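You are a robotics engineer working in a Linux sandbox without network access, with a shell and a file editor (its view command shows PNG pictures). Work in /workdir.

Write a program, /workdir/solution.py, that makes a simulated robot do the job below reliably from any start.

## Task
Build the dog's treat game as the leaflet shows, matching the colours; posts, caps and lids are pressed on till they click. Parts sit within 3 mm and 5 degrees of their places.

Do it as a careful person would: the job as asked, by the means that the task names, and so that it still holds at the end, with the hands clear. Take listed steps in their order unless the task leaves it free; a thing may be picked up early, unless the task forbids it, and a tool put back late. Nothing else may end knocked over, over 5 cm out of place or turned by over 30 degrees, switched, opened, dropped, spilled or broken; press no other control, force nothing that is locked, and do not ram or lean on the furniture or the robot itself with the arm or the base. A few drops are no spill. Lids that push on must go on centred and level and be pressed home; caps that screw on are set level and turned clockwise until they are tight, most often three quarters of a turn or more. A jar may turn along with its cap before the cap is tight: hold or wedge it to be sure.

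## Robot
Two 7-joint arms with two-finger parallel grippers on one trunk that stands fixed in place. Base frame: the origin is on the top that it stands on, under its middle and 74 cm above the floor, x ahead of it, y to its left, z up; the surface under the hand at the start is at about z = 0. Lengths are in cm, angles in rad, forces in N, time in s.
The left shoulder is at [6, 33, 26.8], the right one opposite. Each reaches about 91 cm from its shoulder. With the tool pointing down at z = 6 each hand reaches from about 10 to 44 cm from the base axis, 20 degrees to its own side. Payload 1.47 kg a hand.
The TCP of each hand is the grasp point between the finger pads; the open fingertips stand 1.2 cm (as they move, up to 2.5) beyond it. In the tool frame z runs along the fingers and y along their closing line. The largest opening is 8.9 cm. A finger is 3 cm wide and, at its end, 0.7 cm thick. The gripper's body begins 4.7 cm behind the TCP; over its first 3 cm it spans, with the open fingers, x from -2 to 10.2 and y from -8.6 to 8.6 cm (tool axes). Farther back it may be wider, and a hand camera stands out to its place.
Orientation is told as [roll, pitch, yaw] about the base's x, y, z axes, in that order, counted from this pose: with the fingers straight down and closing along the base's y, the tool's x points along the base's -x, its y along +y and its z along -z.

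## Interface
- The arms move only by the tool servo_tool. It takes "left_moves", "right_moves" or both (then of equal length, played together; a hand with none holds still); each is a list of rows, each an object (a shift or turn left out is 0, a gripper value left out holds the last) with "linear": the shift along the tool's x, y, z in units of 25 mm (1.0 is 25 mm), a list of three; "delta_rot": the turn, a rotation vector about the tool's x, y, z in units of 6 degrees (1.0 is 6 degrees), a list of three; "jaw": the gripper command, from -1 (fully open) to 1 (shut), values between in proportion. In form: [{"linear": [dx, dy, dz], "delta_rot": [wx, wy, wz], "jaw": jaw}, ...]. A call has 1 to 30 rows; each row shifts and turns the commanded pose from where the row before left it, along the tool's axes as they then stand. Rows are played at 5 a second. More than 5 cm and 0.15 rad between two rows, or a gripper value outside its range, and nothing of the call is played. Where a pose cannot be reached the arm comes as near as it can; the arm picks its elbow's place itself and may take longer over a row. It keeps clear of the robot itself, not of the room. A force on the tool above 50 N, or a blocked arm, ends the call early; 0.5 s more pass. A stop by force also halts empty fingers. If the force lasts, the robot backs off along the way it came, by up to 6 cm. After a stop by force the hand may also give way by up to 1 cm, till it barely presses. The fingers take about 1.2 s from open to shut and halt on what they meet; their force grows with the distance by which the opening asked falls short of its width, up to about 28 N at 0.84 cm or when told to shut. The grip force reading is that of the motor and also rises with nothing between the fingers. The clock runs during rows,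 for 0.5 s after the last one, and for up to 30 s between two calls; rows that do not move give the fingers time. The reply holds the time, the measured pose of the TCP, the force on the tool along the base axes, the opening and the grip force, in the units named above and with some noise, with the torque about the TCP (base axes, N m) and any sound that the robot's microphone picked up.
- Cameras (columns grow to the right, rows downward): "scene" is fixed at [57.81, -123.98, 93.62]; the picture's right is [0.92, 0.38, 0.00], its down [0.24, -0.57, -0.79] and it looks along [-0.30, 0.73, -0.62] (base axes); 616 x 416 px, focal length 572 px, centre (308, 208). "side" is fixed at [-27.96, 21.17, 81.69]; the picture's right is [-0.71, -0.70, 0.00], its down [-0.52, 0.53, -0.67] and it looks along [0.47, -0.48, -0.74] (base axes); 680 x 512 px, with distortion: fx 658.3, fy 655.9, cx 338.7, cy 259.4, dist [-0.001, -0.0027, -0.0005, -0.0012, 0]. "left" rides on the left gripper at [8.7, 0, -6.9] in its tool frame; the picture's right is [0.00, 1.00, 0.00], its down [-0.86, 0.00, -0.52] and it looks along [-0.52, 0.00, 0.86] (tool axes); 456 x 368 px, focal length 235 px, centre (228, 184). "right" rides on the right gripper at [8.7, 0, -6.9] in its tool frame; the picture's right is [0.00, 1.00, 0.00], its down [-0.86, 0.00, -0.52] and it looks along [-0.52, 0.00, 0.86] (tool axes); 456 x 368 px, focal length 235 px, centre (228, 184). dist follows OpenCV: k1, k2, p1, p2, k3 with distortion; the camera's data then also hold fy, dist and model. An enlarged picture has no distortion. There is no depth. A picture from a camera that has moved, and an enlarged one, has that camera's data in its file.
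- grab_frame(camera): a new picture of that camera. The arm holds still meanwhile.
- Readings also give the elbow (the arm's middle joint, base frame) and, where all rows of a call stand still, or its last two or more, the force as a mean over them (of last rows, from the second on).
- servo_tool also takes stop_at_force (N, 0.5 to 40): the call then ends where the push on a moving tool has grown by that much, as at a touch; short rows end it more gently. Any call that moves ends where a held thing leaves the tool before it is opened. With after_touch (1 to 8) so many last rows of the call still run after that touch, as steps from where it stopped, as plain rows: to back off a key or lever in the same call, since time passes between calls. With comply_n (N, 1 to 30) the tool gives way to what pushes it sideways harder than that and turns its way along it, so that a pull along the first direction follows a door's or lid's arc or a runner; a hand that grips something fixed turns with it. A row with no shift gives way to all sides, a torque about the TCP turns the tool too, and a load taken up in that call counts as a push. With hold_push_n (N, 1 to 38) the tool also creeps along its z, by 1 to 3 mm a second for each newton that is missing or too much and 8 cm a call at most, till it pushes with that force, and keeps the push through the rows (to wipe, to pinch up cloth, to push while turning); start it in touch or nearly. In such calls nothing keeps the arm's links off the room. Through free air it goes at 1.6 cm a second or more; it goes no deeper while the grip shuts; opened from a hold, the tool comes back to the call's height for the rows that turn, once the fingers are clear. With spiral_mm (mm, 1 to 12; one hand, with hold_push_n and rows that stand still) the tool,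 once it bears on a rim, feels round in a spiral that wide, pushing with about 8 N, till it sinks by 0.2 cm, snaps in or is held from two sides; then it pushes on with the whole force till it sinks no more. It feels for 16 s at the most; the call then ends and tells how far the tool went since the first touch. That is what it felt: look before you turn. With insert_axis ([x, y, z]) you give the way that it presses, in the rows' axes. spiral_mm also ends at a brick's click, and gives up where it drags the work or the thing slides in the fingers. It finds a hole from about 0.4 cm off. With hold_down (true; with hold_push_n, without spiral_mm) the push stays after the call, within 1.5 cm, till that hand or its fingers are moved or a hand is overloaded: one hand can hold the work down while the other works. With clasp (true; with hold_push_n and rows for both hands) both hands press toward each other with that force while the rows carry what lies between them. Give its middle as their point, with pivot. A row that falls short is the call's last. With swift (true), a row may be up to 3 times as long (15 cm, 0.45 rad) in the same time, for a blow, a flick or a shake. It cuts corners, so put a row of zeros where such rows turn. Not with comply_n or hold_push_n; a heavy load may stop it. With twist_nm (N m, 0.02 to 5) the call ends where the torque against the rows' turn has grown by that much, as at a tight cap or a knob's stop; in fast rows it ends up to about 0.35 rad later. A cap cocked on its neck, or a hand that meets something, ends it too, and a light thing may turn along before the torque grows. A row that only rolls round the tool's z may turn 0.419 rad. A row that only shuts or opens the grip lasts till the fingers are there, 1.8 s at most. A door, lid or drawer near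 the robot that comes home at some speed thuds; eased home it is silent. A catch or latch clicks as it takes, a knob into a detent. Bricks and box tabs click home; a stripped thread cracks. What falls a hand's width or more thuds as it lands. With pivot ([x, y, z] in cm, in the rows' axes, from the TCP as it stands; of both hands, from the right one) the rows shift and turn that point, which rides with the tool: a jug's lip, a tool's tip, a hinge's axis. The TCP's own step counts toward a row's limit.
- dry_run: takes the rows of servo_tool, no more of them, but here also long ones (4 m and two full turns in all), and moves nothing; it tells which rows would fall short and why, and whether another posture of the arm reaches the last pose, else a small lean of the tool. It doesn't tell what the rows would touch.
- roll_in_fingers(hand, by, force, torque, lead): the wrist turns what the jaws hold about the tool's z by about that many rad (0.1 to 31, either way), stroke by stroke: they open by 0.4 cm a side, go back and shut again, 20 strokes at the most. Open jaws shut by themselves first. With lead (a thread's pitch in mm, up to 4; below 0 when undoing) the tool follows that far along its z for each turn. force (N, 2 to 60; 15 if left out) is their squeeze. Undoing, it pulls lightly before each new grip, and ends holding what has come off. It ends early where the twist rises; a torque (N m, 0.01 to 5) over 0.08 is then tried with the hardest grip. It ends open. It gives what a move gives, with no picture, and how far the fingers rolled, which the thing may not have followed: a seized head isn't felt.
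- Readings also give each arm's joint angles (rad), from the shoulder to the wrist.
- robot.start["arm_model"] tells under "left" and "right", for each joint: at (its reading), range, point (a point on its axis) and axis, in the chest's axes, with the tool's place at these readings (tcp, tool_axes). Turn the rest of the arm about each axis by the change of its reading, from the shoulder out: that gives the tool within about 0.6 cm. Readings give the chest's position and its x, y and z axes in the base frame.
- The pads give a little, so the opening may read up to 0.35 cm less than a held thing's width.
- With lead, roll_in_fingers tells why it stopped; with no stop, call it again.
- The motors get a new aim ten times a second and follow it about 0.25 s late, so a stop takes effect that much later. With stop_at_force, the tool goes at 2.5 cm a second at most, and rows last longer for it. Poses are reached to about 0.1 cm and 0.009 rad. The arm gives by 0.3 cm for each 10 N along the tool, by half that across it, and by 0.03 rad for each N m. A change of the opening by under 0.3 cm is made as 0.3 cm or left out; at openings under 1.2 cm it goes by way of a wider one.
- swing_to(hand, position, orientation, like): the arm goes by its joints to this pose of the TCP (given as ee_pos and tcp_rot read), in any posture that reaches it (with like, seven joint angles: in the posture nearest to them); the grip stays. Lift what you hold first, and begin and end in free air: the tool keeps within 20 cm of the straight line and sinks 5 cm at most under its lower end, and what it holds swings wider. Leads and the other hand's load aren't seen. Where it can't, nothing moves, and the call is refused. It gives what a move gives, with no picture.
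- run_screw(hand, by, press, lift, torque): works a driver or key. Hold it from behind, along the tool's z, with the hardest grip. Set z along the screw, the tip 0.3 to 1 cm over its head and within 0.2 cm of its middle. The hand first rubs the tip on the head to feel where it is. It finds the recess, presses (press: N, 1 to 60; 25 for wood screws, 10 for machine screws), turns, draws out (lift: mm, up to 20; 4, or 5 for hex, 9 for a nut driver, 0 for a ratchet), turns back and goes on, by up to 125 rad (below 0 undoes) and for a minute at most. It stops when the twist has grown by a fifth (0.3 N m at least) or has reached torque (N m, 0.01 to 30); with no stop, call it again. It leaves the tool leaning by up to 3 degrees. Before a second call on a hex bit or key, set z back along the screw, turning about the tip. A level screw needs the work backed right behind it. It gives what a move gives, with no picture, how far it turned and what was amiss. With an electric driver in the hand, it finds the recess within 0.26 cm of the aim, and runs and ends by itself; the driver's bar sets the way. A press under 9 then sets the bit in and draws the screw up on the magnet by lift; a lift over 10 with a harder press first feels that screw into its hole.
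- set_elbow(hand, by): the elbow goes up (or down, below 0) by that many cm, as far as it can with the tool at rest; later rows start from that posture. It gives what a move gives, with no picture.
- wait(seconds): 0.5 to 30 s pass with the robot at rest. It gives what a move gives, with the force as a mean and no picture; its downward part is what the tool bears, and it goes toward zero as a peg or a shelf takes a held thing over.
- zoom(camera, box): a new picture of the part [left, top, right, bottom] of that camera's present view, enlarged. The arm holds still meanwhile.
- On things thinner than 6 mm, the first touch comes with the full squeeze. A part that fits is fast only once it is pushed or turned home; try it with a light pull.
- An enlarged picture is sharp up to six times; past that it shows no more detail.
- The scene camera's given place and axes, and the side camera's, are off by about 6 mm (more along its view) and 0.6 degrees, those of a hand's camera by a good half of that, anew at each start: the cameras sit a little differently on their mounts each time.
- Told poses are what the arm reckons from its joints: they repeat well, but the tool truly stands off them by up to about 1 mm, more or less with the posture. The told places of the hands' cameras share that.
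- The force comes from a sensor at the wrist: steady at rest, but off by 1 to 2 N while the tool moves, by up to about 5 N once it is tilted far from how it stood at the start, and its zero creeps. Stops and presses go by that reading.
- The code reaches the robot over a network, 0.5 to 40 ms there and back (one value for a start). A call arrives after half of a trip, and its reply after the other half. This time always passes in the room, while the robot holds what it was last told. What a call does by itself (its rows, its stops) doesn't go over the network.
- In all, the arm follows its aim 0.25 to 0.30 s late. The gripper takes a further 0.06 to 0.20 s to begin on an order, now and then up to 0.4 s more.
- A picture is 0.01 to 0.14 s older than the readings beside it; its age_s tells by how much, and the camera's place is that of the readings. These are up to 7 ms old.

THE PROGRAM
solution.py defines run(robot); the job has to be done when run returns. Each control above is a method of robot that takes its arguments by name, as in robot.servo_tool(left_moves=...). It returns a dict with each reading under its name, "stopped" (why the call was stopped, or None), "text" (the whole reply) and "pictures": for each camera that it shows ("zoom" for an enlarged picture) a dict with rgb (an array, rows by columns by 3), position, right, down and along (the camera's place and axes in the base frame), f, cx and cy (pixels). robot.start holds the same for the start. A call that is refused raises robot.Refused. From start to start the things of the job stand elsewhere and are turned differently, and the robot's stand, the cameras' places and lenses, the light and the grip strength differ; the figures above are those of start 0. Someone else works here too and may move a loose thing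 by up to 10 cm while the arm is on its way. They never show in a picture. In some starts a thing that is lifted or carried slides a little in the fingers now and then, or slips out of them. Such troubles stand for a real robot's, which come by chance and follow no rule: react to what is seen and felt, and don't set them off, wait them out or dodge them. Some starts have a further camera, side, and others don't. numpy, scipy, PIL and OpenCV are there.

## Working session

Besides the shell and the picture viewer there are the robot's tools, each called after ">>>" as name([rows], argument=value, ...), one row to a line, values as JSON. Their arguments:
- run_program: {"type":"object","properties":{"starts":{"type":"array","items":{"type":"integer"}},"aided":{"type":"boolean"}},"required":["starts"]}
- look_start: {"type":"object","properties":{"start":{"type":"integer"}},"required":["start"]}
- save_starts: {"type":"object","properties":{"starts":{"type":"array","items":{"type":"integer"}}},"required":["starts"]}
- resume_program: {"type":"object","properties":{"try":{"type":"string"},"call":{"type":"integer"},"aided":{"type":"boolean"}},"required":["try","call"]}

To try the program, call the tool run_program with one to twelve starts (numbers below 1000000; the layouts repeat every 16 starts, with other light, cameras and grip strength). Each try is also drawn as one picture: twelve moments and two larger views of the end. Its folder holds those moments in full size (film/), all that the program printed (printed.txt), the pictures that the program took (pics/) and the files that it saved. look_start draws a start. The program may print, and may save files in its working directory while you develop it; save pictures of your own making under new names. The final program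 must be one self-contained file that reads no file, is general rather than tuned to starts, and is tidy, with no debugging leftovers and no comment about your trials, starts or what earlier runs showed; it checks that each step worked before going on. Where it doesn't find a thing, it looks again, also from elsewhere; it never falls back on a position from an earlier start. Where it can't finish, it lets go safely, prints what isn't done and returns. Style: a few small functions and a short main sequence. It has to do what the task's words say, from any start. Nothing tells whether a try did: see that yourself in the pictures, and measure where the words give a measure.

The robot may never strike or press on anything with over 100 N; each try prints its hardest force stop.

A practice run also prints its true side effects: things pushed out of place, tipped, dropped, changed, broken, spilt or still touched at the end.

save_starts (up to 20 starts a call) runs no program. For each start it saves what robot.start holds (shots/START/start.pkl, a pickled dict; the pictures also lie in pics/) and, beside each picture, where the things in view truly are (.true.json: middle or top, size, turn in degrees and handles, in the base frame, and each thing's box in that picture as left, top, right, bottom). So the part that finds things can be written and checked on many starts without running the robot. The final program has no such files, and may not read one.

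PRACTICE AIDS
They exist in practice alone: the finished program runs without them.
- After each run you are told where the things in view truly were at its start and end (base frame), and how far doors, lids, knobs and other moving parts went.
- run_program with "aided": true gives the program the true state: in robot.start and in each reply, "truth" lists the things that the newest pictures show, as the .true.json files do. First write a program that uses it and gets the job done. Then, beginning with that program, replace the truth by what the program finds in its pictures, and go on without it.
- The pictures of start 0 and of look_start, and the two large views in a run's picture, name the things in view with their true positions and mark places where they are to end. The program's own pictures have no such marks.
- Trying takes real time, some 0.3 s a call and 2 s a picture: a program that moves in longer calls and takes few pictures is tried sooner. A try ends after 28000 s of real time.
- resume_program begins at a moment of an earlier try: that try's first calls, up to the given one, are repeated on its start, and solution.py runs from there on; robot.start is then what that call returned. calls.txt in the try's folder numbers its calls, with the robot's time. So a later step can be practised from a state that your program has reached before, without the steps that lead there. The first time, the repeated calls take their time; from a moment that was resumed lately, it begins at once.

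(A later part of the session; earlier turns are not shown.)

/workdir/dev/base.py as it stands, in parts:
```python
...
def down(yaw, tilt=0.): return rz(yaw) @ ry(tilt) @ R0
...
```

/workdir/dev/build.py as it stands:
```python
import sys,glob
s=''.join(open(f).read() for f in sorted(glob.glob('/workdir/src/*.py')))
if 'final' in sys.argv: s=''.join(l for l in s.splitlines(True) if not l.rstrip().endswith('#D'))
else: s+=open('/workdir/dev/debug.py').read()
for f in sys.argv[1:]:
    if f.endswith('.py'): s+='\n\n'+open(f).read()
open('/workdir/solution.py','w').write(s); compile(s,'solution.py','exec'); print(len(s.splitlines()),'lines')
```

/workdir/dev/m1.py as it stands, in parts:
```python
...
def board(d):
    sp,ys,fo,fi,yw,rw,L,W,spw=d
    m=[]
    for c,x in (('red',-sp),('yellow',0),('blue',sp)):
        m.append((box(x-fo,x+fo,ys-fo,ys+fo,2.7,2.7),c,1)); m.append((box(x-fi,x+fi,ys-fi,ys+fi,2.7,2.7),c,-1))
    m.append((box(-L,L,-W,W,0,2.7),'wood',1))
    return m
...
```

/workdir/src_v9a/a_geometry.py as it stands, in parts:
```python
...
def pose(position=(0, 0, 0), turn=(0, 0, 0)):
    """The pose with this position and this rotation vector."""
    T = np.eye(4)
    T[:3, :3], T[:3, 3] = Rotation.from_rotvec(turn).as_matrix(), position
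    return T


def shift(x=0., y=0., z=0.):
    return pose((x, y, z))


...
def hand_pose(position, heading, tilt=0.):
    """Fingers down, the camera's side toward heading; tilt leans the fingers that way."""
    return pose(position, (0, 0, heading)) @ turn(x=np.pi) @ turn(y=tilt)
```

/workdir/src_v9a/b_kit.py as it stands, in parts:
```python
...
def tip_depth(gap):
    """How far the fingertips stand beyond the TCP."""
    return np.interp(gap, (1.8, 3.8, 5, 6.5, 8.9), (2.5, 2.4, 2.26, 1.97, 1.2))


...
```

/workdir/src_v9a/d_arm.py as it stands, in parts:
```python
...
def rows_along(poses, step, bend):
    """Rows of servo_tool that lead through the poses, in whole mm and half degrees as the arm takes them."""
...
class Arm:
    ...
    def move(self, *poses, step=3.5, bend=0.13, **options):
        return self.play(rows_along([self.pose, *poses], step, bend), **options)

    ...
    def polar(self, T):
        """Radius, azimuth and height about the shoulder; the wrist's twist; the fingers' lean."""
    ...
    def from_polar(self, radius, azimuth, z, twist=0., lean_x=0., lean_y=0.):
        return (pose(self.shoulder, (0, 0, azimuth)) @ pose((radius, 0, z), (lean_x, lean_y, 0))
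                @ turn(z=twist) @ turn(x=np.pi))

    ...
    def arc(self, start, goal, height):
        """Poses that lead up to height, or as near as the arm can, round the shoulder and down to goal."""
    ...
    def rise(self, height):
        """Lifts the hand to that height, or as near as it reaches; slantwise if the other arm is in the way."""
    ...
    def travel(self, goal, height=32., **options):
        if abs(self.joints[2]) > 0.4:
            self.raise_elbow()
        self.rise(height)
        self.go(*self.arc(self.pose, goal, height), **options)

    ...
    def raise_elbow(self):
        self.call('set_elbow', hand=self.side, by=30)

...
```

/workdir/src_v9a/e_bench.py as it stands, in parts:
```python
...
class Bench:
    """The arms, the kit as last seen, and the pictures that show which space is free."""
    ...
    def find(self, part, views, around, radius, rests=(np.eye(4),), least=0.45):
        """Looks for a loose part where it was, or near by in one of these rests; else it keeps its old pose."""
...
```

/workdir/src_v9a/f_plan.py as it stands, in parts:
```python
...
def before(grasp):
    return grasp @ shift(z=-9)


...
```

```bash
cd /workdir; grep -n "=====\|plan \|no reach\|dry\|cup:\|untangled\|TROUBLE\|trouble" runs/068_start151/log.txt | tail -90 | head -70 | cut -c1-460
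```

```text
490:   dry 1 right hand would fall short: row 1 (row 1: the arm would meet the robot's body; short by 22.2 cm and 0.0 rad; another posture of the arm reaches the last pose)
491:   dry 1 right hand would fall short: row 1 (row 1: the arm would meet the robot's body; short by 21.9 cm and 0.0 rad; another posture of the arm reaches the last pose)
492:   dry 1 right hand would fall short: row 1 (row 1: the arm would meet the robot's body; short by 22.1 cm and 0.0 rad; another posture of the arm reaches the last pose)
493:   dry 1 right hand would fall short: row 1 (row 1: the arm would meet the robot's body; short by 28.0 cm and 0.0 rad; no clear posture reaches the last pose from here)
494:   dry 1 right hand would fall short: row 1 (row 1: the arm would meet the robot's body; short by 27.9 cm and 0.0 rad; another posture of the arm reaches the last pose)
495:   dry 1 right hand would fall short: row 1 (row 1: the arm would meet the robot's body; short by 25.6 cm and 0.0 rad; another posture of the arm reaches the last pose)
496:   dry 1 right hand would fall short: row 1 (row 1: the arm would meet the robot's body; short by 28.0 cm and 0.0 rad; another posture of the arm reaches the last pose)
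497:   dry 1 right hand would fall short: row 1 (row 1: the arm would meet the robot's body; short by 37.3 cm and 0.0 rad; another posture of the arm reaches the last pose)
498:   dry 1 right hand would fall short: row 1 (row 1: the arm would meet the robot's body; short by 37.4 cm and 0.0 rad; another posture of the arm reaches the last pose)
499:   dry 1 right hand would fall short: row 1 (row 1: the arm would meet the robot's body; short by 34.9 cm and 0.0 rad; another posture of the arm reaches the last pose)
500:   dry 1 right hand would fall short: row 1 (row 1: the arm would meet the robot's body; short by 37.3 cm and 0.0 rad; another posture of the arm reaches the last pose)
501:TROUBLE 10 t=1063.8 green cup the right hand fell short of its aim
502:   dry 1 right hand would fall short: row 1 (row 1: the arm would meet the robot's body; short by 22.2 cm and 0.0 rad; no clear posture reaches the last pose from here)
503:   dry 1 right hand would fall short: row 1 (row 1: the arm would meet the robot's body; short by 22.2 cm and 0.0 rad; another posture of the arm reaches the last pose)
504:   dry 1 right hand would fall short: row 1 (row 1: the arm would meet the robot's body; short by 21.9 cm and 0.0 rad; another posture of the arm reaches the last pose)
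505:   dry 1 right hand would fall short: row 1 (row 1: the arm would meet the robot's body; short by 22.1 cm and 0.0 rad; another posture of the arm reaches the last pose)
506:   dry 1 right hand would fall short: row 1 (row 1: the arm would meet the robot's body; short by 28.0 cm and 0.0 rad; no clear posture reaches the last pose from here)
507:   dry 1 right hand would fall short: row 1 (row 1: the arm would meet the robot's body; short by 28.0 cm and 0.0 rad; another posture of the arm reaches the last pose)
508:   dry 1 right hand would fall short: row 1 (row 1: the arm would meet the robot's body; short by 25.6 cm and 0.0 rad; another posture of the arm reaches the last pose)
509:   dry 1 right hand would fall short: row 1 (row 1: the arm would meet the robot's body; short by 28.0 cm and 0.0 rad; another posture of the arm reaches the last pose)
510:   dry 1 right hand would fall short: row 1 (row 1: the arm would meet the robot's body; short by 37.4 cm and 0.0 rad; another posture of the arm reaches the last pose)
511:   dry 1 right hand would fall short: row 1 (row 1: the arm would meet the robot's body; short by 37.4 cm and 0.0 rad; another posture of the arm reaches the last pose)
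512:   dry 1 right hand would fall short: row 1 (row 1: the arm would meet the robot's body; short by 34.9 cm and 0.0 rad; another posture of the arm reaches the last pose)
513:   dry 1 right hand would fall short: row 1 (row 1: the arm would meet the robot's body; short by 37.4 cm and 0.0 rad; another posture of the arm reaches the last pose)
514:TROUBLE 11 t=1068.6 green cup the right hand fell short of its aim
515:   dry 1 right hand would fall short: row 1 (row 1: the arm would meet the robot's body; short by 22.2 cm and 0.0 rad; no clear posture reaches the last pose from here)
516:   dry 1 right hand would fall short: row 1 (row 1: the arm would meet the robot's body; short by 22.2 cm and 0.0 rad; another posture of the arm reaches the last pose)
517:   dry 1 right hand would fall short: row 1 (row 1: the arm would meet the robot's body; short by 21.9 cm and 0.0 rad; another posture of the arm reaches the last pose)
518:   dry 1 right hand would fall short: row 1 (row 1: the arm would meet the robot's body; short by 22.1 cm and 0.0 rad; another posture of the arm reaches the last pose)
519:   dry 1 right hand would fall short: row 1 (row 1: the arm would meet the robot's body; short by 28.0 cm and 0.0 rad; no clear posture reaches the last pose from here)
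520:   dry 1 right hand would fall short: row 1 (row 1: the arm would meet the robot's body; short by 28.0 cm and 0.0 rad; another posture of the arm reaches the last pose)
521:   dry 1 right hand would fall short: row 1 (row 1: the arm would meet the robot's body; short by 25.6 cm and 0.0 rad; another posture of the arm reaches the last pose)
522:   dry 1 right hand would fall short: row 1 (row 1: the arm would meet the robot's body; short by 28.0 cm and 0.0 rad; another posture of the arm reaches the last pose)
523:   dry 1 right hand would fall short: row 1 (row 1: the arm would meet the robot's body; short by 37.4 cm and 0.0 rad; another posture of the arm reaches the last pose)
524:   dry 1 right hand would fall short: row 1 (row 1: the arm would meet the robot's body; short by 37.4 cm and 0.0 rad; another posture of the arm reaches the last pose)
525:   dry 1 right hand would fall short: row 1 (row 1: the arm would meet the robot's body; short by 34.9 cm and 0.0 rad; another posture of the arm reaches the last pose)
526:   dry 1 right hand would fall short: row 1 (row 1: the arm would meet the robot's body; short by 37.4 cm and 0.0 rad; another posture of the arm reaches the last pose)
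527:TROUBLE 12 t=1073.5 green cup the right hand fell short of its aim
528:   dry 1 right hand would fall short: row 1 (row 1: the arm would meet the robot's body; short by 22.2 cm and 0.0 rad; no clear posture reaches the last pose from here)
529:   dry 1 right hand would fall short: row 1 (row 1: the arm would meet the robot's body; short by 22.2 cm and 0.0 rad; another posture of the arm reaches the last pose)
530:   dry 1 right hand would fall short: row 1 (row 1: the arm would meet the robot's body; short by 21.9 cm and 0.0 rad; another posture of the arm reaches the last pose)
531:   dry 1 right hand would fall short: row 1 (row 1: the arm would meet the robot's body; short by 22.1 cm and 0.0 rad; another posture of the arm reaches the last pose)
532:   dry 1 right hand would fall short: row 1 (row 1: the arm would meet the robot's body; short by 28.0 cm and 0.0 rad; no clear posture reaches the last pose from here)
533:   dry 1 right hand would fall short: row 1 (row 1: the arm would meet the robot's body; short by 27.9 cm and 0.0 rad; another posture of the arm reaches the last pose)
534:   dry 1 right hand would fall short: row 1 (row 1: the arm would meet the robot's body; short by 25.6 cm and 0.0 rad; another posture of the arm reaches the last pose)
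535:   dry 1 right hand would fall short: row 1 (row 1: the arm would meet the robot's body; short by 28.0 cm and 0.0 rad; another posture of the arm reaches the last pose)
536:   dry 1 right hand would fall short: row 1 (row 1: the arm would meet the robot's body; short by 37.3 cm and 0.0 rad; another posture of the arm reaches the last pose)
537:   dry 1 right hand would fall short: row 1 (row 1: the arm would meet the robot's body; short by 37.4 cm and 0.0 rad; another posture of the arm reaches the last pose)
538:   dry 1 right hand would fall short: row 1 (row 1: the arm would meet the robot's body; short by 34.9 cm and 0.0 rad; another posture of the arm reaches the last pose)
539:   dry 1 right hand would fall short: row 1 (row 1: the arm would meet the robot's body; short by 37.3 cm and 0.0 rad; another posture of the arm reaches the last pose)
540:TROUBLE 13 t=1078.4 green cup the right hand fell short of its aim
541:   dry 1 right hand would fall short: row 1 (row 1: the arm would meet the robot's body; short by 34.4 cm and 0.0 rad; another posture of the arm reaches the last pose)
542:   dry 1 right hand would fall short: row 1 (row 1: the arm would meet the robot's body; short by 34.4 cm and 0.0 rad; another posture of the arm reaches the last pose)
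543:   dry 1 right hand would fall short: row 1 (row 1: the arm would meet the robot's body; short by 34.3 cm and 0.0 rad; another posture of the arm reaches the last pose)
544:   dry 1 right hand would fall short: row 1 (row 1: the arm would meet the robot's body; short by 34.4 cm and 0.0 rad; another posture of the arm reaches the last pose)
545:   dry 1 right hand would fall short: row 1 (row 1: the arm would meet the robot's body; short by 43.5 cm and 0.0 rad; another posture of the arm reaches the last pose)
546:   dry 1 right hand would fall short: row 1 (row 1: the arm would meet the robot's body; short by 43.5 cm and 0.0 rad; another posture of the arm reaches the last pose)
547:   dry 1 right hand would fall short: row 1 (row 1: the arm would meet the robot's body; short by 41.4 cm and 0.0 rad; another posture of the arm reaches the last pose)
548:   dry 1 right hand would fall short: row 1 (row 1: the arm would meet the robot's body; short by 43.6 cm and 0.0 rad; another posture of the arm reaches the last pose)
549:   dry 1 right hand would fall short: row 1 (row 1: the arm would meet the robot's body; short by 58.1 cm and 0.0 rad; another posture of the arm reaches the last pose)
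550:   dry 1 right hand would fall short: row 1 (row 1: the arm would meet the robot's body; short by 58.1 cm and 0.0 rad; another posture of the arm reaches the last pose)
551:   dry 1 right hand would fall short: row 1 (row 1: the arm would meet the robot's body; short by 55.5 cm and 0.0 rad; no clear posture reaches the last pose from here; it does with the tool turned by [-0.192, -0.454, -0.175] rad about the base axes)
552:   dry 1 right hand would fall short: row 1 (row 1: the arm would meet the robot's body; short by 58.1 cm and 0.0 rad; another posture of the arm reaches the last pose)
553:TROUBLE 14 t=1080.4 None the right hand fell short of its aim
554:   dry 1 right hand would fall short: row 1 (row 1: the arm would meet the robot's body; short by 22.2 cm and 0.0 rad; no clear posture reaches the last pose from here)
555:   dry 1 right hand would fall short: row 1 (row 1: the arm would meet the robot's body; short by 22.2 cm and 0.0 rad; another posture of the arm reaches the last pose)
556:   dry 1 right hand would fall short: row 1 (row 1: the arm would meet the robot's body; short by 21.9 cm and 0.0 rad; another posture of the arm reaches the last pose)
557:   dry 1 right hand would fall short: row 1 (row 1: the arm would meet the robot's body; short by 22.1 cm and 0.0 rad; another posture of the arm reaches the last pose)
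558:   dry 1 right hand would fall short: row 1 (row 1: the arm would meet the robot's body; short by 28.0 cm and 0.0 rad; no clear posture reaches the last pose from here)
559:   dry 1 right hand would fall short: row 1 (row 1: the arm would meet the robot's body; short by 27.9 cm and 0.0 rad; another posture of the arm reaches the last pose)
```

```bash
cd /workdir; n=$(grep -n "===== green cup" runs/068_start151/log.txt | head -1 | cut -d: -f1); tail -n +$n runs/068_start151/log.txt | grep -v "^   dry 1 \|^   search\|^orient\|^error" | head -70 | cut -c1-330
```

```text
===== green cup
plan green cup right 0.83 build [42.41 -0.64  5.73 -0.21 -0.    0.  ] [26.3   0.88  7.72  1.38 -0.   -0.  ]
find green cup 0.99 [ 39.92 -58.41   2.21]
fit#61 t=633.1 green cup 1.00 [ 39.92 -58.39   2.3 ] -19.29
plan green cup right -9.17 build [42.37 -0.64  5.8  -0.22 -0.    0.  ] [26.3   0.88  7.72  1.38 -0.   -0.  ]
last look 0.99 0.07
carry 23.23
fit#62 t=654.5 green cup 0.93 [ 22.89 -12.78  15.96] 158.96 [-0.07  0.04  5.86][-0.    1.33 29.95] [0.  0.  5.7][-0.    0.   30.19]
fit#63 t=654.5 board 0.94 [ 24.8  -23.15   1.48] -103.25
fit#64 t=654.5 board 0.00 [ 24.79 -23.15   1.48] -103.27
over [-1.  0.  0.] [ 3.61 -0.46  4.99] [ 0.27 -6.17  0.  ]
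dipped [-1.  0.  0.] [ 1.82 -0.45 -4.59] [-0.13 -6.71  0.34]
righted [-1.  0.  0.] [-1.22  0.71 -4.96] [ 0.38 -0.31  0.11]
lowered [-1.  0.  0.] [-1.07  0.11 -9.62] [-0.03  0.    0.05]
fit#65 t=669.9 board 0.89 [ 24.82 -23.15   1.48] -103.29
fit#66 t=669.9 green cup 1.00 [ 22.87 -12.7    4.07] 158.54
===== green cup
plan green cup right 3.94 build [31.06 -0.43  5.99 -0.17  0.05  0.3 ] [18.28  0.66  7.98  1.33 -0.29  0.07]
find green cup 0.98 [ 33.83 -45.69   2.15]
find green cup 0.94 [ 22.33 -47.14   2.14]
fit#67 t=688.9 green cup 0.94 [ 33.75 -45.64   2.3 ] -6.00
plan green cup right -6.05 build [30.87 -0.43  6.1  -0.2   0.06  0.29] [18.28  0.66  7.98  1.33 -0.29  0.07]
last look 0.90 0.15
carry 23.73
fit#68 t=709.8 green cup 0.92 [ 20.76 -22.28  15.74] 143.81 [1.53 0.05 6.13][ -4.64 -19.11  29.71] [1.46 0.02 5.93][ -4.65 -16.57  29.6 ]
fit#69 t=709.8 board 0.93 [ 24.77 -23.12   1.53] -103.37
fit#70 t=709.8 board 0.00 [ 24.76 -23.12   1.53] -103.36
over [-1.  0.  0.] [2.79 0.24 4.87] [ 0.15 -6.24 -0.02]
dipped [-1.  0.  0.] [ 2.38  0.24 -3.93] [ 0.15 -6.24 -0.02]
righted [-1.  0.  0.] [-2.1  -0.94 -4.54] [-0.22 -0.5  -0.01]
lowered [-1.  0.  0.] [-0.37 -0.04 -7.98] [-0.3   0.23  0.07]
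fit#71 t=725.4 board 0.86 [ 24.78 -23.11   1.49] -103.28
fit#72 t=725.4 green cup 0.92 [ 20.49 -21.99   4.09] 144.42
===== green cup
   dry 25 right hand would fall short: row 21 (row 21: the arm would meet the robot's body; short by 5.7 cm and 0.0 rad; another posture of the arm reaches the last pose)
no reach right 12.88 [21.9  -0.76  5.79  1.89  0.85  0.28] [12.61  0.2   7.83 -1.74 -0.89  0.16] False
   dry 25 right hand would fall short: row 20 (row 20: the arm would meet the robot's body; short by 0.6 cm and 0.105 rad; another posture of the arm reaches the last pose)
no reach right 14.92 [21.4  -0.75  5.92  1.36  0.73 -0.15] [12.58  0.19  7.96 -1.73 -0.74  0.12] False
   dry 25 right hand would fall short: row 21 (row 21: the arm would meet the robot's body; short by 5.8 cm and 0.0 rad; another posture of the arm reaches the last pose)
no reach right 17.31 [21.81 -0.75  5.99  1.88  0.57  0.18] [12.56  0.18  8.03 -1.72 -0.59  0.09] False
   dry 25 right hand would fall short: row 22, 23, 24, 25 (row 22: the arm would meet the robot's body; short by 1.4 cm and 0.0 rad; no clear posture reaches the last pose from here; it does with the tool turned by [0.0, 0.157, 0.209] rad about the base axes)
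no reach right 21.48 [21.9  -0.76  5.79  1.89  0.85  0.28] [12.42  0.04  7.83  1.56  0.9  -0.01] False
plan green cup right 100.58 build [22.22 -0.71  6.    0.27 -0.14  0.5 ] [12.63  0.17  8.05  1.3  -0.5   0.14]
find green cup 0.90 [ 22.26 -47.1    2.07]
fit#73 t=758.0 green cup 0.89 [ 22.19 -47.05   2.3 ] 26.23
plan green cup right 90.58 build [22.08 -0.71  6.16  0.12 -0.06  0.52] [12.63  0.17  8.05  1.3  -0.5   0.14]
last look 0.88 0.21
carry 23.82
   ! t=775.7 stopped in row 5 (right hand): the held thing left the tool; the commanded pose is now the measured one ['heard: thud']
TROUBLE 1 t=775.7 green cup it slipped out of the fingers
fit#74 t=788.3 board 0.93 [ 24.76 -23.12   1.47] -103.33
fit#75 t=807.2 green cup 0.80 [ 26.16 -51.94   1.79] 22.31 [ 24.87 -50.22   2.6 ][-55.54  41.57  -0.3 ]
    truth green cup [ 0.06  0.06 -0.01] 112 111
===== green cup
plan green cup right 18.00 stand [27.69 -0.75  3.03 -0.17  0.09  0.51] [49.   -0.66  3.16  1.3   1.01 -0.28]
find green cup 0.87 [ 25.89 -51.68   1.65]
fit#76 t=818.3 green cup 0.83 [ 25.92 -51.7    1.88] 18.51
plan green cup right 8.02 stand [27.35 -0.75  3.03 -0.19  0.1   0.51] [49.   -0.66  3.16  1.3   1.01 -0.28]
last look 0.86 0.16
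carry 21.04
set down [-0.07 -0.04 -0.18] [-0.71  0.65 -0.37  2.05  1.37  1.34 -2.67]
   dry 25 right hand would fall short: row 25 (row 25: the arm would meet the robot's body; short by 2.5 cm and 0.0 rad; no clear posture reaches the last pose from here)
no reach right 100.65 [49.56 -0.65  6.2  -1.21  0.48  0.19] [12.59  0.17  8.01  1.29 -0.51  0.14] False
   dry 25 right hand would fall short: row 21, 23, 24, 25 (row 21: the arm would meet the robot's body; short by 5.7 cm and 0.0 rad; no clear posture reaches the last pose from here)
no reach right 104.33 [49.23 -0.65  6.2   1.41  0.44 -0.07] [12.57  0.17  8.01 -1.84 -0.45  0.12] False
   dry 25 right hand would fall short: row 25 (row 25: the arm would meet the robot's body; short by 2.6 cm and 0.0 rad; no clear posture reaches the last pose from here; it does with the tool turned by [0.157, -0.192, -0.07] rad about the base axes)
no reach right 106.08 [49.4  -0.63  6.12 -1.75 -0.29  0.06] [12.62  0.1   7.94  2.16  0.24  0.16] False
   dry 25 right hand would fall short: row 25 (row 25: the arm would meet the robot's body; short by 2.4 cm and 0.0 rad; no clear posture reaches the last pose from here; it does with the tool turned by [0.175, -0.175, -0.07] rad about the base axes)
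no reach right 106.21 [49.68 -0.63  6.12  0.34 -0.11  0.28] [12.66  0.1   7.94 -0.86  0.22  0.19] False
   dry 25 right hand would fall short: row 25 (row 25: the arm would meet the robot's body; short by 2.6 cm and 0.0 rad; no clear posture reaches the last pose from here)
```

```bash
cd /workdir; for d in runs/*; do s=${d##*start}; if [ $((s%16)) -eq 7 ]; then echo "== $d: $(tail -1 $d/printed.txt | cut -c1-80)"; [ -f $d/log.txt ] && grep "^plan green cup\|^no reach" $d/log.txt | cut -c1-170; fi; done 2>/dev/null | tail -60
```

```text
plan green cup right 102.21 build [47.84 -0.65  5.95 -0.01 -0.01 -0.9 ] [12.94  0.02  7.81  1.86  0.86  0.26]
plan green cup right 105.08 build [48.62 -0.66  6.16  0.64  0.27 -0.36] [12.77  0.13  8.05 -1.79 -0.44  0.1 ]
no reach right 95.06 [48.55 -0.65  6.16  0.57  0.24 -0.38] [12.77  0.13  8.05 -1.79 -0.44  0.1 ] False
no reach right 97.66 [48.7  -0.65  6.1   0.57  0.16 -0.25] [12.84  0.06  7.99  2.08  0.26  0.14] False
no reach right 106.02 [48.41 -0.66  6.15  0.57  0.32 -0.51] [12.75  0.03  8.04  1.72  0.59  0.09] False
plan green cup right 110.11 build [48.85 -0.65  6.1  -2.05  0.27 -0.14] [12.92  0.06  7.99 -0.8   0.21  0.21]
plan green cup right 100.06 build [48.87 -0.66  6.1  -1.99  0.27 -0.12] [12.92  0.06  7.99 -0.8   0.21  0.21]
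no reach left 50.13 [81.53 -1.21  6.08 -0.55 -0.39 -0.64] [65.18 -1.38  7.95 -0.15 -0.11 -0.74] False
plan green cup right 112.24 build [31.34 -0.36  6.1   0.17 -0.05  0.3 ] [12.94  0.07  7.97 -0.81  0.22  0.21]
no reach left 56.10 [81.59 -1.21  6.15 -0.41 -0.24 -0.55] [65.33 -1.38  8.02 -0.15 -0.09 -0.59] False
plan green cup right 112.25 build [31.28 -0.36  6.1   0.31 -0.09  0.29] [12.94  0.07  7.97 -0.81  0.22  0.21]
plan green cup right 99.24 build [31.38 -0.36  6.1   0.2  -0.06  0.29] [12.94  0.07  7.97 -0.81  0.22  0.21]
== runs/057_start23: The game is built.
plan green cup right 0.87 build [42.47 -0.65  5.58 -0.19 -0.    0.  ] [26.36  0.89  7.69  1.37  0.   -0.  ]
plan green cup right -9.19 build [42.27 -0.64  5.8  -0.14 -0.    0.  ] [26.36  0.89  7.68  1.37 -0.   -0.  ]
plan green cup right 3.88 build [30.71 -0.43  5.76 -0.05  0.02  0.3 ] [18.28  0.67  7.98  1.32 -0.29  0.07]
plan green cup right -6.15 build [30.72 -0.43  6.1   0.16 -0.05  0.3 ] [18.28  0.67  7.98  1.32 -0.29  0.07]
no reach right 12.56 [21.39 -0.76  5.81  1.46  0.89 -0.1 ] [12.53  0.22  7.88 -1.76 -0.88  0.17] False
no reach right 14.49 [21.41 -0.76  5.95  1.45  0.74 -0.09] [12.51  0.21  8.01 -1.75 -0.74  0.14] False
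plan green cup right 17.07 build [21.42 -0.75  6.02  1.45  0.6  -0.07] [12.48  0.2   8.08 -1.74 -0.59  0.1 ]
no reach right 7.98 [21.35 -0.75  6.15  1.25  0.57 -0.19] [12.48  0.2   8.08 -1.74 -0.59  0.1 ] False
plan green cup right 97.18 build [21.4  -0.74  6.16  1.24  0.43 -0.14] [12.52  0.18  8.09 -1.86 -0.43  0.13]
== runs/058_start23: The game is built.
plan green cup right 3.85 build [42.6  -0.65  5.69  0.08  0.    0.  ] [26.08  0.88  7.67  1.37 -0.   -0.  ]
plan green cup right -9.20 build [42.32 -0.65  5.8   0.18  0.    0.  ] [26.08  0.88  7.67  1.37 -0.   -0.  ]
plan green cup right 4.06 build [31.   -0.45  5.96  0.11 -0.03  0.3 ] [18.06  0.66  7.99  1.32 -0.29  0.07]
plan green cup right -5.94 build [30.81 -0.43  6.1  -0.22  0.06  0.29] [18.06  0.66  7.99  1.32 -0.29  0.07]
no reach right 13.09 [21.31 -0.76  5.86  1.31  0.87 -0.23] [12.31  0.2   7.88 -1.75 -0.89  0.16] False
no reach right 14.86 [21.34 -0.76  5.99  1.31  0.72 -0.2 ] [12.29  0.19  8.01 -1.74 -0.74  0.13] False
no reach right 59.87 [21.38 -0.75  6.06  1.3   0.58 -0.16] [12.36  0.17  8.08 -1.86 -0.58  0.17] False
plan green cup right 61.38 build [22.22 -0.71  6.07  0.21 -0.11  0.51] [12.33  0.17  8.09  1.29 -0.5   0.14]
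plan green cup right 51.34 build [22.01 -0.71  6.16  0.26 -0.13  0.5 ] [12.33  0.17  8.09  1.29 -0.5   0.14]
== runs/059_start6007: The game is built.
== runs/068_start151: Not done: green cup
plan green cup right 0.83 build [42.41 -0.64  5.73 -0.21 -0.    0.  ] [26.3   0.88  7.72  1.38 -0.   -0.  ]
plan green cup right -9.17 build [42.37 -0.64  5.8  -0.22 -0.    0.  ] [26.3   0.88  7.72  1.38 -0.   -0.  ]
plan green cup right 3.94 build [31.06 -0.43  5.99 -0.17  0.05  0.3 ] [18.28  0.66  7.98  1.33 -0.29  0.07]
plan green cup right -6.05 build [30.87 -0.43  6.1  -0.2   0.06  0.29] [18.28  0.66  7.98  1.33 -0.29  0.07]
no reach right 12.88 [21.9  -0.76  5.79  1.89  0.85  0.28] [12.61  0.2   7.83 -1.74 -0.89  0.16] False
no reach right 14.92 [21.4  -0.75  5.92  1.36  0.73 -0.15] [12.58  0.19  7.96 -1.73 -0.74  0.12] False
no reach right 17.31 [21.81 -0.75  5.99  1.88  0.57  0.18] [12.56  0.18  8.03 -1.72 -0.59  0.09] False
no reach right 21.48 [21.9  -0.76  5.79  1.89  0.85  0.28] [12.42  0.04  7.83  1.56  0.9  -0.01] False
plan green cup right 100.58 build [22.22 -0.71  6.    0.27 -0.14  0.5 ] [12.63  0.17  8.05  1.3  -0.5   0.14]
plan green cup right 90.58 build [22.08 -0.71  6.16  0.12 -0.06  0.52] [12.63  0.17  8.05  1.3  -0.5   0.14]
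plan green cup right 18.00 stand [27.69 -0.75  3.03 -0.17  0.09  0.51] [49.   -0.66  3.16  1.3   1.01 -0.28]
plan green cup right 8.02 stand [27.35 -0.75  3.03 -0.19  0.1   0.51] [49.   -0.66  3.16  1.3   1.01 -0.28]
no reach right 100.65 [49.56 -0.65  6.2  -1.21  0.48  0.19] [12.59  0.17  8.01  1.29 -0.51  0.14] False
no reach right 104.33 [49.23 -0.65  6.2   1.41  0.44 -0.07] [12.57  0.17  8.01 -1.84 -0.45  0.12] False
no reach right 106.08 [49.4  -0.63  6.12 -1.75 -0.29  0.06] [12.62  0.1   7.94  2.16  0.24  0.16] False
no reach right 106.21 [49.68 -0.63  6.12  0.34 -0.11  0.28] [12.66  0.1   7.94 -0.86  0.22  0.19] False
no reach right 109.32 [49.63 -0.64  6.14 -0.7   0.18  0.24] [12.59  0.1   7.95 -1.11  0.28  0.13] False
no reach right 109.87 [49.18 -0.65  6.12  1.41  0.74 -0.12] [12.49  0.05  7.92  1.68  0.76  0.08] False
no reach right 110.96 [49.16 -0.66  5.98  1.42  0.89 -0.14] [12.64  0.04  7.78  1.82  0.89  0.22] False
no reach right 112.77 [49.21 -0.65  6.19  1.41  0.59 -0.09] [12.7   0.18  8.   -1.98 -0.56  0.24] False
plan green cup right 4.64 stand [49.33 -0.64  5.83 -0.18 -0.01  0.  ] [49.   -0.66  5.8   1.3   0.   -0.  ]
plan green cup right 112.69 build [49.79 -0.65  6.16  1.17 -0.48  0.2 ] [12.63  0.07  8.01 -1.22  0.49  0.18]
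plan green cup right 102.77 build [49.59 -0.65  6.16  1.42 -0.51  0.08] [12.63  0.07  8.01 -1.22  0.49  0.18]
plan green cup right 113.59 build [49.34 -0.67  6.16  1.23  0.42 -0.15] [12.6   0.08  8.01  1.91  0.43  0.15]
plan green cup right 103.59 build [49.32 -0.67  6.16  1.24  0.43 -0.15] [12.6   0.08  8.01  1.91  0.43  0.15]
== runs/069_start151: [ 0.18 -0.61 -0.05  2.32 -0.04  1.43  0.04]
```

```bash
cd /workdir; cat > dev/x22.py <<'EOF'
def run(robot):
    b=Bench(robot); a=b.arms[1]
    b.board.pose=pose((24.76,-23.12,0),(0,0,np.radians(-103.35)))
    for p in b.parts[:-1]: p.base=b.board; p.pose=b.seat(p)
    cup=b.parts[-1]
    out=open('map.txt','w')
    def P(*x): print(*x,file=out)
    def dry(poses):
        rows=rows_along([a.pose,*poses],100,3)
        t=robot.dry_run(right_moves=rows)['text']
        return 'OK' if 'every row is in reach' in t else t[t.find('row'):t.find('(')].replace('row ','').replace(' ','')
    P('start',a.joints)
    def hold(at,tw,tilt):
        tips=(1.2*np.sin(tilt),0,3.3+1.4*abs(np.sin(tilt)))
        return pose(at,(0,0,a.polar(pose(at))[1]+tw))@hand_pose(tips,0,tilt)@shift(z=-tip_depth(1.86))
    seat=b.seat(cup)[:3,3]
    for tilt,rtw in ((0.9,-1.73),(0.75,-1.7)):
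        R=hold(seat,rtw,tilt); down=[shift(z=z)@R for z in (12,9,6,3,0)]
        P('direct',tilt,dry(a.arc(a.pose,down[0],26)+down[1:]))
        for radius in (21.6,30,42,49):
            at=a.from_polar(radius,-0.72,0)[:3,3]
            res=[]
            for tw in (-1.9,-1.4,-0.7,0,0.7,1.4,1.9):
                G=hold(at,tw,tilt)
                there=[*a.arc(a.pose,before(G),32),G]
                via=a.from_polar(34,0.1,32)
                res.append((tw,dry(there+a.arc(G,down[0],26)+down[1:]),dry(there+a.arc(G,via,32)[::3]+a.arc(via,down[0],26)+down[1:])))
            P(tilt,radius,res)
    R=hold(seat,-1.73,0.9); down=[shift(z=z)@R for z in (12,9,6,3,0)]
    G=hold(a.from_polar(21.6,-0.72,0)[:3,3],1.89,0.9)
    a.travel(before(G)); P('before',a.joints, dry([G]+a.arc(G,down[0],26)+down[1:]))
    a.raise_elbow(); P('raised',a.joints, dry([G]+a.arc(G,down[0],26)+down[1:]))
    a.rise(26); P('risen',a.joints, dry(a.arc(a.pose,down[0],26)+down[1:]))
    a.raise_elbow(); P('raised',a.joints, dry(a.arc(a.pose,down[0],26)+down[1:]))
    for T in a.arc(a.pose,down[0],26)[:-1]:
        s=a.move(T); P('arc',a.joints,s,norm((a.pose-T)[:3,3]))
    P(dry(down))
    a.raise_elbow(); P('raised',a.joints, dry(down))
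    for T in down[:4]:
        s=a.move(T,step=1,stop_at_force=4); P('down',a.joints,s,norm((a.pose-T)[:3,3]))
EOF
python3 dev/build.py dev/x22.py
```

```text
1599 lines
```

>>> resume_program(try="068_start151", call=497, aided=true)

```text
start 151: the program ran to its end; ended at 778 s after 139 calls; force stops 0; side effects: none; picture: runs/070_start151/film.png
truly, at the start (base frame, cm): treat game board middle [24.6, -23.3, 1.4], turned -103.0 degrees; green cup middle [33.8, -45.8, 2.3], turned 106.0 degrees; green cup middle [22.3, -47.2, 2.3], turned 97.0 degrees; green cup middle [39.9, -58.5, 2.3], turned 108.0 degrees; treat tube middle [14.1, -49.5, 5.0], turned -105.0 degrees; treat tube middle [21.9, -62.7, 5.0], turned -78.0 degrees; red post middle [12.3, 11.4, 6.0], turned -73.0 degrees; red post cap middle [23.7, 15.0, 1.0], turned -122.0 degrees; yellow post middle [11.7, 2.5, 6.0], turned -120.0 degrees; yellow post cap middle [41.4, -5.9, 1.0], turned -70.0 degrees; blue post middle [21.4, -2.9, 6.0], turned -90.0 degrees; blue post cap middle [29.1, -0.6, 1.0], turned -88.0 degrees; orange lid middle [43.2, 2.1, 0.8], turned 85.0 degrees; orange lid middle [33.4, 10.6, 0.8], turned 118.0 degrees; leaflet middle [59.7, -24.2, 13.3], turned -93.0 degrees
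truly, at the end (base frame, cm): treat game board middle [24.7, -23.2, 1.4], turned -103.0 degrees; green cup middle [20.5, -22.1, 4.2], turned -105.0 degrees; green cup middle [22.3, -47.2, 2.3], turned 97.0 degrees; green cup middle [22.8, -12.7, 4.2], turned -74.0 degrees; treat tube middle [27.5, -28.8, 9.1], turned 77.0 degrees; treat tube middle [29.8, -19.4, 9.1], turned 77.0 degrees; red post middle [30.9, -14.8, 6.9], turned -103.0 degrees; red post cap middle [30.9, -14.8, 12.7], turned -103.0 degrees; yellow post middle [28.6, -24.1, 6.9], turned 77.0 degrees; yellow post cap middle [28.6, -24.1, 12.7], turned -14.0 degrees; blue post middle [26.4, -33.5, 6.9], turned -103.0 degrees; blue post cap middle [26.4, -33.5, 12.8], turned -103.0 degrees; orange lid middle [27.5, -28.8, 13.8], turned 131.0 degrees; orange lid middle [29.8, -19.4, 13.8], turned 141.0 degrees; leaflet middle [59.7, -24.2, 13.3], turned -93.0 degrees
```

```bash
cd /workdir; cat runs/070_start151/map.txt
```

```text
start [ 0.88 -0.93  0.16  2.66 -0.16  1.58 -1.01]
direct 0.9 OK
0.9 21.6 [(-1.9, 'OK', 'OK'), (-1.4, 'OK', 'OK'), (-0.7, '11,12', '11,12'), (0, '10,11,12,13,14,15,16,17,18,19,20,21,22,23,24,25', '10,11,12'), (0.7, '10,11,12,19', '10,11,12,24'), (1.4, '20', 'OK'), (1.9, 'OK', 'OK')]
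0.9 30 [(-1.9, 'OK', 'OK'), (-1.4, 'OK', 'OK'), (-0.7, 'OK', 'OK'), (0, '10,11,12,13,14', '10,11,12,13,14'), (0.7, '21', 'OK'), (1.4, 'OK', 'OK'), (1.9, 'OK', 'OK')]
0.9 42 [(-1.9, 'OK', 'OK'), (-1.4, 'OK', 'OK'), (-0.7, 'OK', 'OK'), (0, 'OK', 'OK'), (0.7, 'OK', 'OK'), (1.4, 'OK', 'OK'), (1.9, 'OK', 'OK')]
0.9 49 [(-1.9, 'OK', 'OK'), (-1.4, 'OK', 'OK'), (-0.7, 'OK', 'OK'), (0, 'OK', 'OK'), (0.7, 'OK', 'OK'), (1.4, 'OK', 'OK'), (1.9, 'OK', 'OK')]
direct 0.75 OK
0.75 21.6 [(-1.9, 'OK', 'OK'), (-1.4, 'OK', 'OK'), (-0.7, '11,12,21', '11,12,25'), (0, '10,11,12,21', '10,11,12,25,26,27,28,29'), (0.7, '10,11,12,19', '10,11,12,24'), (1.4, '20', 'OK'), (1.9, '21', 'OK')]
0.75 30 [(-1.9, 'OK', 'OK'), (-1.4, 'OK', 'OK'), (-0.7, 'OK', 'OK'), (0, '10,11,12', '10,11,12'), (0.7, '24', 'OK'), (1.4, '25', 'OK'), (1.9, 'OK', 'OK')]
0.75 42 [(-1.9, 'OK', 'OK'), (-1.4, 'OK', 'OK'), (-0.7, 'OK', 'OK'), (0, 'OK', 'OK'), (0.7, 'OK', 'OK'), (1.4, 'OK', 'OK'), (1.9, 'OK', 'OK')]
0.75 49 [(-1.9, 'OK', 'OK'), (-1.4, 'OK', 'OK'), (-0.7, 'OK', 'OK'), (0, 'OK', 'OK'), (0.7, 'OK', 'OK'), (1.4, 'OK', 'OK'), (1.9, 'OK', 'OK')]
before [ 0.26 -1.29 -1.61  2.39 -0.5   1.53 -1.83] OK
raised [ 0.86 -0.15 -2.27  2.4   0.35  1.43 -2.73] 11
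risen [ 0.82  0.22 -2.33  2.21  0.48  1.93 -2.79] 8,9,10,11,12,13,14
raised [ 0.82  0.21 -2.33  2.21  0.48  1.93 -2.79] 8,9,10,11,12,13,14
arc [ 0.82  0.21 -2.33  2.21  0.48  1.93 -2.79] None 0.05000000000000071
arc [ 0.87  0.52 -2.25  2.27  0.5   1.96 -2.41] None 0.060669711371653244
arc [ 0.94  0.87 -2.22  2.32  0.53  2.01 -2.08] None 0.04913508396820336
arc [ 1.04  1.23 -2.24  2.36  0.55  2.08 -1.74] None 0.03168866384120862
arc [ 1.13  1.59 -2.31  2.4   0.57  2.16 -1.42] None 0.10796562774641678
arc [ 1.31  1.87 -2.37  2.47  0.56  2.17 -0.99] None 0.0624146889716602
arc [ 1.59  2.04 -2.37  2.53  0.52  2.13 -0.43] None 0.07727143023990497
arc [ 1.58  2.04 -2.37  2.52  0.52  2.13 -0.43] None 2.7622077232555946
arc [ 1.58  2.04 -2.37  2.52  0.52  2.13 -0.43] None 5.346292585642556
1,2,3,4,5
raised [ 1.58  2.04 -2.37  2.52  0.52  2.13 -0.43] 1,2,3,4,5
down [ 1.58  2.04 -2.37  2.52  0.52  2.13 -0.43] None 8.112013873578123
down [ 1.58  2.04 -2.37  2.52  0.52  2.13 -0.43] None 10.555181784300162
down [ 1.58  2.04 -2.37  2.52  0.52  2.13 -0.43] None 13.229473002131265
down [ 1.58  2.04 -2.37  2.52  0.52  2.13 -0.43] None 16.019552095131065
```

```bash
cd /workdir; for d in runs/05[0-9]* runs/06*; do [ -f $d/log.txt ] && grep "^plan .* build" $d/log.txt | sed -E 's/^plan (.*) (left|right) ([-0-9.]+) build/\3|\1|\2/' | awk -F'|' -v d=$d '$1>=22{print d, $0}'; done | cut -c1-170 | head -70
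```

```text
runs/053_start12 47.78|red post|right [33.07  1.32 11.43 -0.64 -0.    0.  ] [28.47  0.78 12.3   0.98 -0.01 -0.  ]
runs/053_start12 37.48|red post|right [33.08  1.33 11.43 -0.65 -0.    0.  ] [28.47  0.78 12.3   0.98 -0.01 -0.  ]
runs/053_start12 49.04|red post|right [33.06  1.32 11.43  2.5  -0.    0.  ] [28.44  0.78 12.32  0.98 -0.01 -0.  ]
runs/053_start12 37.92|red post|right [33.08  1.33 11.43  2.49  0.   -0.  ] [28.44  0.78 12.32  0.98 -0.01 -0.  ]
runs/053_start12 50.98|red post|left [34.88 -1.34 11.43 -1.12  0.   -0.  ] [50.19 -1.16 12.31 -0.22  0.01 -0.01]
runs/053_start12 36.78|red post|left [34.79 -1.34 11.43 -1.13 -0.    0.  ] [50.14 -1.16 12.34 -0.22  0.   -0.  ]
runs/053_start12 48.22|red post|left [34.72 -1.34 11.43  2.   -0.    0.  ] [50.13 -1.15 12.3  -0.23 -0.    0.  ]
runs/053_start12 38.33|red post|left [34.76 -1.34 11.43  2.   -0.    0.  ] [50.13 -1.15 12.3  -0.23 -0.    0.  ]
runs/053_start12 51.82|red post|left [34.72 -1.34 11.43  0.42 -0.   -0.  ] [50.14 -1.15 12.33  1.34 -0.    0.  ]
runs/053_start12 41.40|red post|left [34.75 -1.34 11.43  0.44 -0.   -0.  ] [50.14 -1.15 12.33  1.34 -0.    0.  ]
runs/053_start12 53.52|red post|left [34.73 -1.34 11.43 -2.7  -0.   -0.  ] [50.12 -1.15 12.28  1.34 -0.    0.  ]
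runs/053_start12 42.56|red post|left [34.78 -1.34 11.43 -2.71  0.    0.  ] [50.12 -1.15 12.28  1.34 -0.    0.  ]
runs/053_start12 55.15|red post|right [33.21  1.33 11.43  0.91 -0.   -0.  ] [28.68  0.78 12.32 -0.59  0.    0.  ]
runs/053_start12 40.96|red post|right [33.07  1.33 11.43  0.92 -0.   -0.  ] [28.68  0.78 12.32 -0.59  0.    0.  ]
runs/055_start15 60.05|tube|right [28.18  0.1  11.63  0.75  0.    0.  ] [29.63  0.45 12.94 -1.51  0.    0.  ]
runs/055_start15 49.64|tube|right [28.19  0.1  11.63  0.75  0.    0.  ] [29.63  0.45 12.94 -1.51  0.    0.  ]
runs/055_start15 60.89|tube|right [28.17  0.1  11.63 -2.39  0.    0.  ] [29.62  0.45 12.97 -1.51  0.    0.  ]
runs/055_start15 51.48|tube|right [28.17  0.1  11.63 -2.4   0.    0.  ] [29.62  0.45 12.97 -1.51  0.    0.  ]
runs/055_start15 67.38|tube|right [28.17  0.1  11.63  0.76  0.    0.  ] [29.62  0.45 12.95 -1.51  0.    0.  ]
runs/055_start15 57.60|tube|right [28.18  0.1  11.63  0.76  0.    0.  ] [29.62  0.45 12.95 -1.51  0.    0.  ]
runs/055_start15 68.31|tube|right [28.17  0.1  11.63 -2.39  0.    0.  ] [29.63  0.45 12.95 -1.51  0.    0.  ]
runs/055_start15 59.24|tube|right [28.21  0.1  11.63 -2.4   0.    0.  ] [29.63  0.45 12.95 -1.51  0.    0.  ]
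runs/055_start15 73.94|tube|right [27.81  0.09 12.01  0.77  0.31 -0.32] [29.59  0.47 13.33 -1.52 -0.45 -0.02]
runs/055_start15 64.26|tube|right [27.83  0.08 12.01  0.76  0.31 -0.33] [29.59  0.47 13.33 -1.52 -0.45 -0.02]
runs/055_start15 75.67|tube|right [27.76  0.08 12.02 -2.38  0.36 -0.38] [29.63  0.47 13.35  1.61 -0.52 -0.02]
runs/055_start15 64.60|tube|right [27.8   0.08 12.02 -2.37  0.36 -0.37] [29.63  0.47 13.35  1.61 -0.52 -0.02]
runs/055_start15 78.60|tube|right [28.17  0.1  11.63  0.75  0.    0.  ] [29.65  0.45 12.93 -1.51  0.    0.  ]
runs/055_start15 68.43|tube|right [28.18  0.1  11.63  0.76 -0.   -0.  ] [29.65  0.45 12.93 -1.51  0.    0.  ]
runs/055_start15 77.93|tube|right [28.17  0.1  11.63 -2.38  0.    0.  ] [29.63  0.45 12.95 -1.51  0.    0.  ]
runs/055_start15 69.41|tube|right [28.2   0.1  11.63 -2.41  0.    0.  ] [29.63  0.45 12.95 -1.51  0.    0.  ]
runs/055_start15 79.80|tube|right [27.62  0.08 11.96  0.77  0.52 -0.54] [29.59  0.48 13.29 -1.53 -0.75 -0.03]
runs/055_start15 70.42|tube|right [27.61  0.08 11.96  0.77  0.52 -0.54] [29.59  0.48 13.29 -1.53 -0.75 -0.03]
runs/055_start15 85.35|tube|right [27.76  0.08 12.02 -2.38  0.36 -0.37] [29.62  0.47 13.37  1.61 -0.52 -0.02]
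runs/055_start15 75.95|tube|right [27.82  0.09 12.02 -2.39  0.35 -0.38] [29.62  0.47 13.37  1.61 -0.52 -0.02]
runs/055_start15 85.54|tube|right [28.07  0.09 11.81  0.77  0.1  -0.11] [29.63  0.46 13.14 -1.51 -0.15 -0.01]
runs/055_start15 76.47|tube|right [28.04  0.09 11.81  0.76  0.1  -0.11] [29.63  0.46 13.14 -1.51 -0.15 -0.01]
runs/055_start7 101.53|green cup|right [21.98 -0.69  5.98 -0.05  0.03  0.52] [12.4   0.17  8.07  1.3  -0.5   0.14]
runs/055_start7 91.51|green cup|right [22.2  -0.71  6.16 -0.    0.    0.52] [12.4   0.17  8.07  1.3  -0.5   0.14]
runs/055_start7 108.17|green cup|right [48.88 -0.65  6.1  -1.96  0.28 -0.11] [12.47  0.09  7.97 -0.85  0.23  0.2 ]
runs/055_start7 98.36|green cup|right [48.73 -0.65  6.1  -2.19  0.24 -0.17] [12.47  0.09  7.97 -0.85  0.23  0.2 ]
runs/055_start7 102.21|green cup|right [47.84 -0.65  5.95 -0.01 -0.01 -0.9 ] [12.94  0.02  7.81  1.86  0.86  0.26]
runs/055_start7 105.08|green cup|right [48.62 -0.66  6.16  0.64  0.27 -0.36] [12.77  0.13  8.05 -1.79 -0.44  0.1 ]
runs/055_start7 110.11|green cup|right [48.85 -0.65  6.1  -2.05  0.27 -0.14] [12.92  0.06  7.99 -0.8   0.21  0.21]
runs/055_start7 100.06|green cup|right [48.87 -0.66  6.1  -1.99  0.27 -0.12] [12.92  0.06  7.99 -0.8   0.21  0.21]
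runs/055_start7 112.24|green cup|right [31.34 -0.36  6.1   0.17 -0.05  0.3 ] [12.94  0.07  7.97 -0.81  0.22  0.21]
runs/055_start7 112.25|green cup|right [31.28 -0.36  6.1   0.31 -0.09  0.29] [12.94  0.07  7.97 -0.81  0.22  0.21]
runs/055_start7 99.24|green cup|right [31.38 -0.36  6.1   0.2  -0.06  0.29] [12.94  0.07  7.97 -0.81  0.22  0.21]
runs/056_start6 25.54|green cup|right [23.95 -0.16  9.34  0.24  0.53 -0.3 ] [20.81 -0.22  8.03 -1.05 -0.39 -0.23]
runs/057_start10 23.59|green cup|right [13.63 -0.08  6.33  1.88  0.74  0.13] [15.74  0.65  8.02 -1.27 -0.64 -0.2 ]
runs/057_start10 25.61|green cup|right [13.33 -0.04  5.95  1.9   0.85  0.29] [16.19  0.66  7.81 -1.8  -0.88  0.21]
runs/057_start10 30.32|green cup|right [13.62 -0.04  6.36 -0.8   0.3   0.12] [15.98  0.63  7.94  1.51 -0.3   0.02]
runs/057_start10 39.61|green cup|right [13.46 -0.01  6.41 -2.18  0.42  0.09] [15.96  0.61  7.78  1.57 -0.12  0.  ]
runs/057_start10 27.12|green cup|right [13.97 -0.05  6.42 -1.49  0.51  0.14] [16.46  0.64  8.    1.58 -0.35 -0.  ]
runs/057_start23 97.18|green cup|right [21.4  -0.74  6.16  1.24  0.43 -0.14] [12.52  0.18  8.09 -1.86 -0.43  0.13]
runs/058_start23 61.38|green cup|right [22.22 -0.71  6.07  0.21 -0.11  0.51] [12.33  0.17  8.09  1.29 -0.5   0.14]
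runs/058_start23 51.34|green cup|right [22.01 -0.71  6.16  0.26 -0.13  0.5 ] [12.33  0.17  8.09  1.29 -0.5   0.14]
runs/068_start151 100.58|green cup|right [22.22 -0.71  6.    0.27 -0.14  0.5 ] [12.63  0.17  8.05  1.3  -0.5   0.14]
runs/068_start151 90.58|green cup|right [22.08 -0.71  6.16  0.12 -0.06  0.52] [12.63  0.17  8.05  1.3  -0.5   0.14]
runs/068_start151 112.69|green cup|right [49.79 -0.65  6.16  1.17 -0.48  0.2 ] [12.63  0.07  8.01 -1.22  0.49  0.18]
runs/068_start151 102.77|green cup|right [49.59 -0.65  6.16  1.42 -0.51  0.08] [12.63  0.07  8.01 -1.22  0.49  0.18]
runs/068_start151 113.59|green cup|right [49.34 -0.67  6.16  1.23  0.42 -0.15] [12.6   0.08  8.01  1.91  0.43  0.15]
runs/068_start151 103.59|green cup|right [49.32 -0.67  6.16  1.24  0.43 -0.15] [12.6   0.08  8.01  1.91  0.43  0.15]
```

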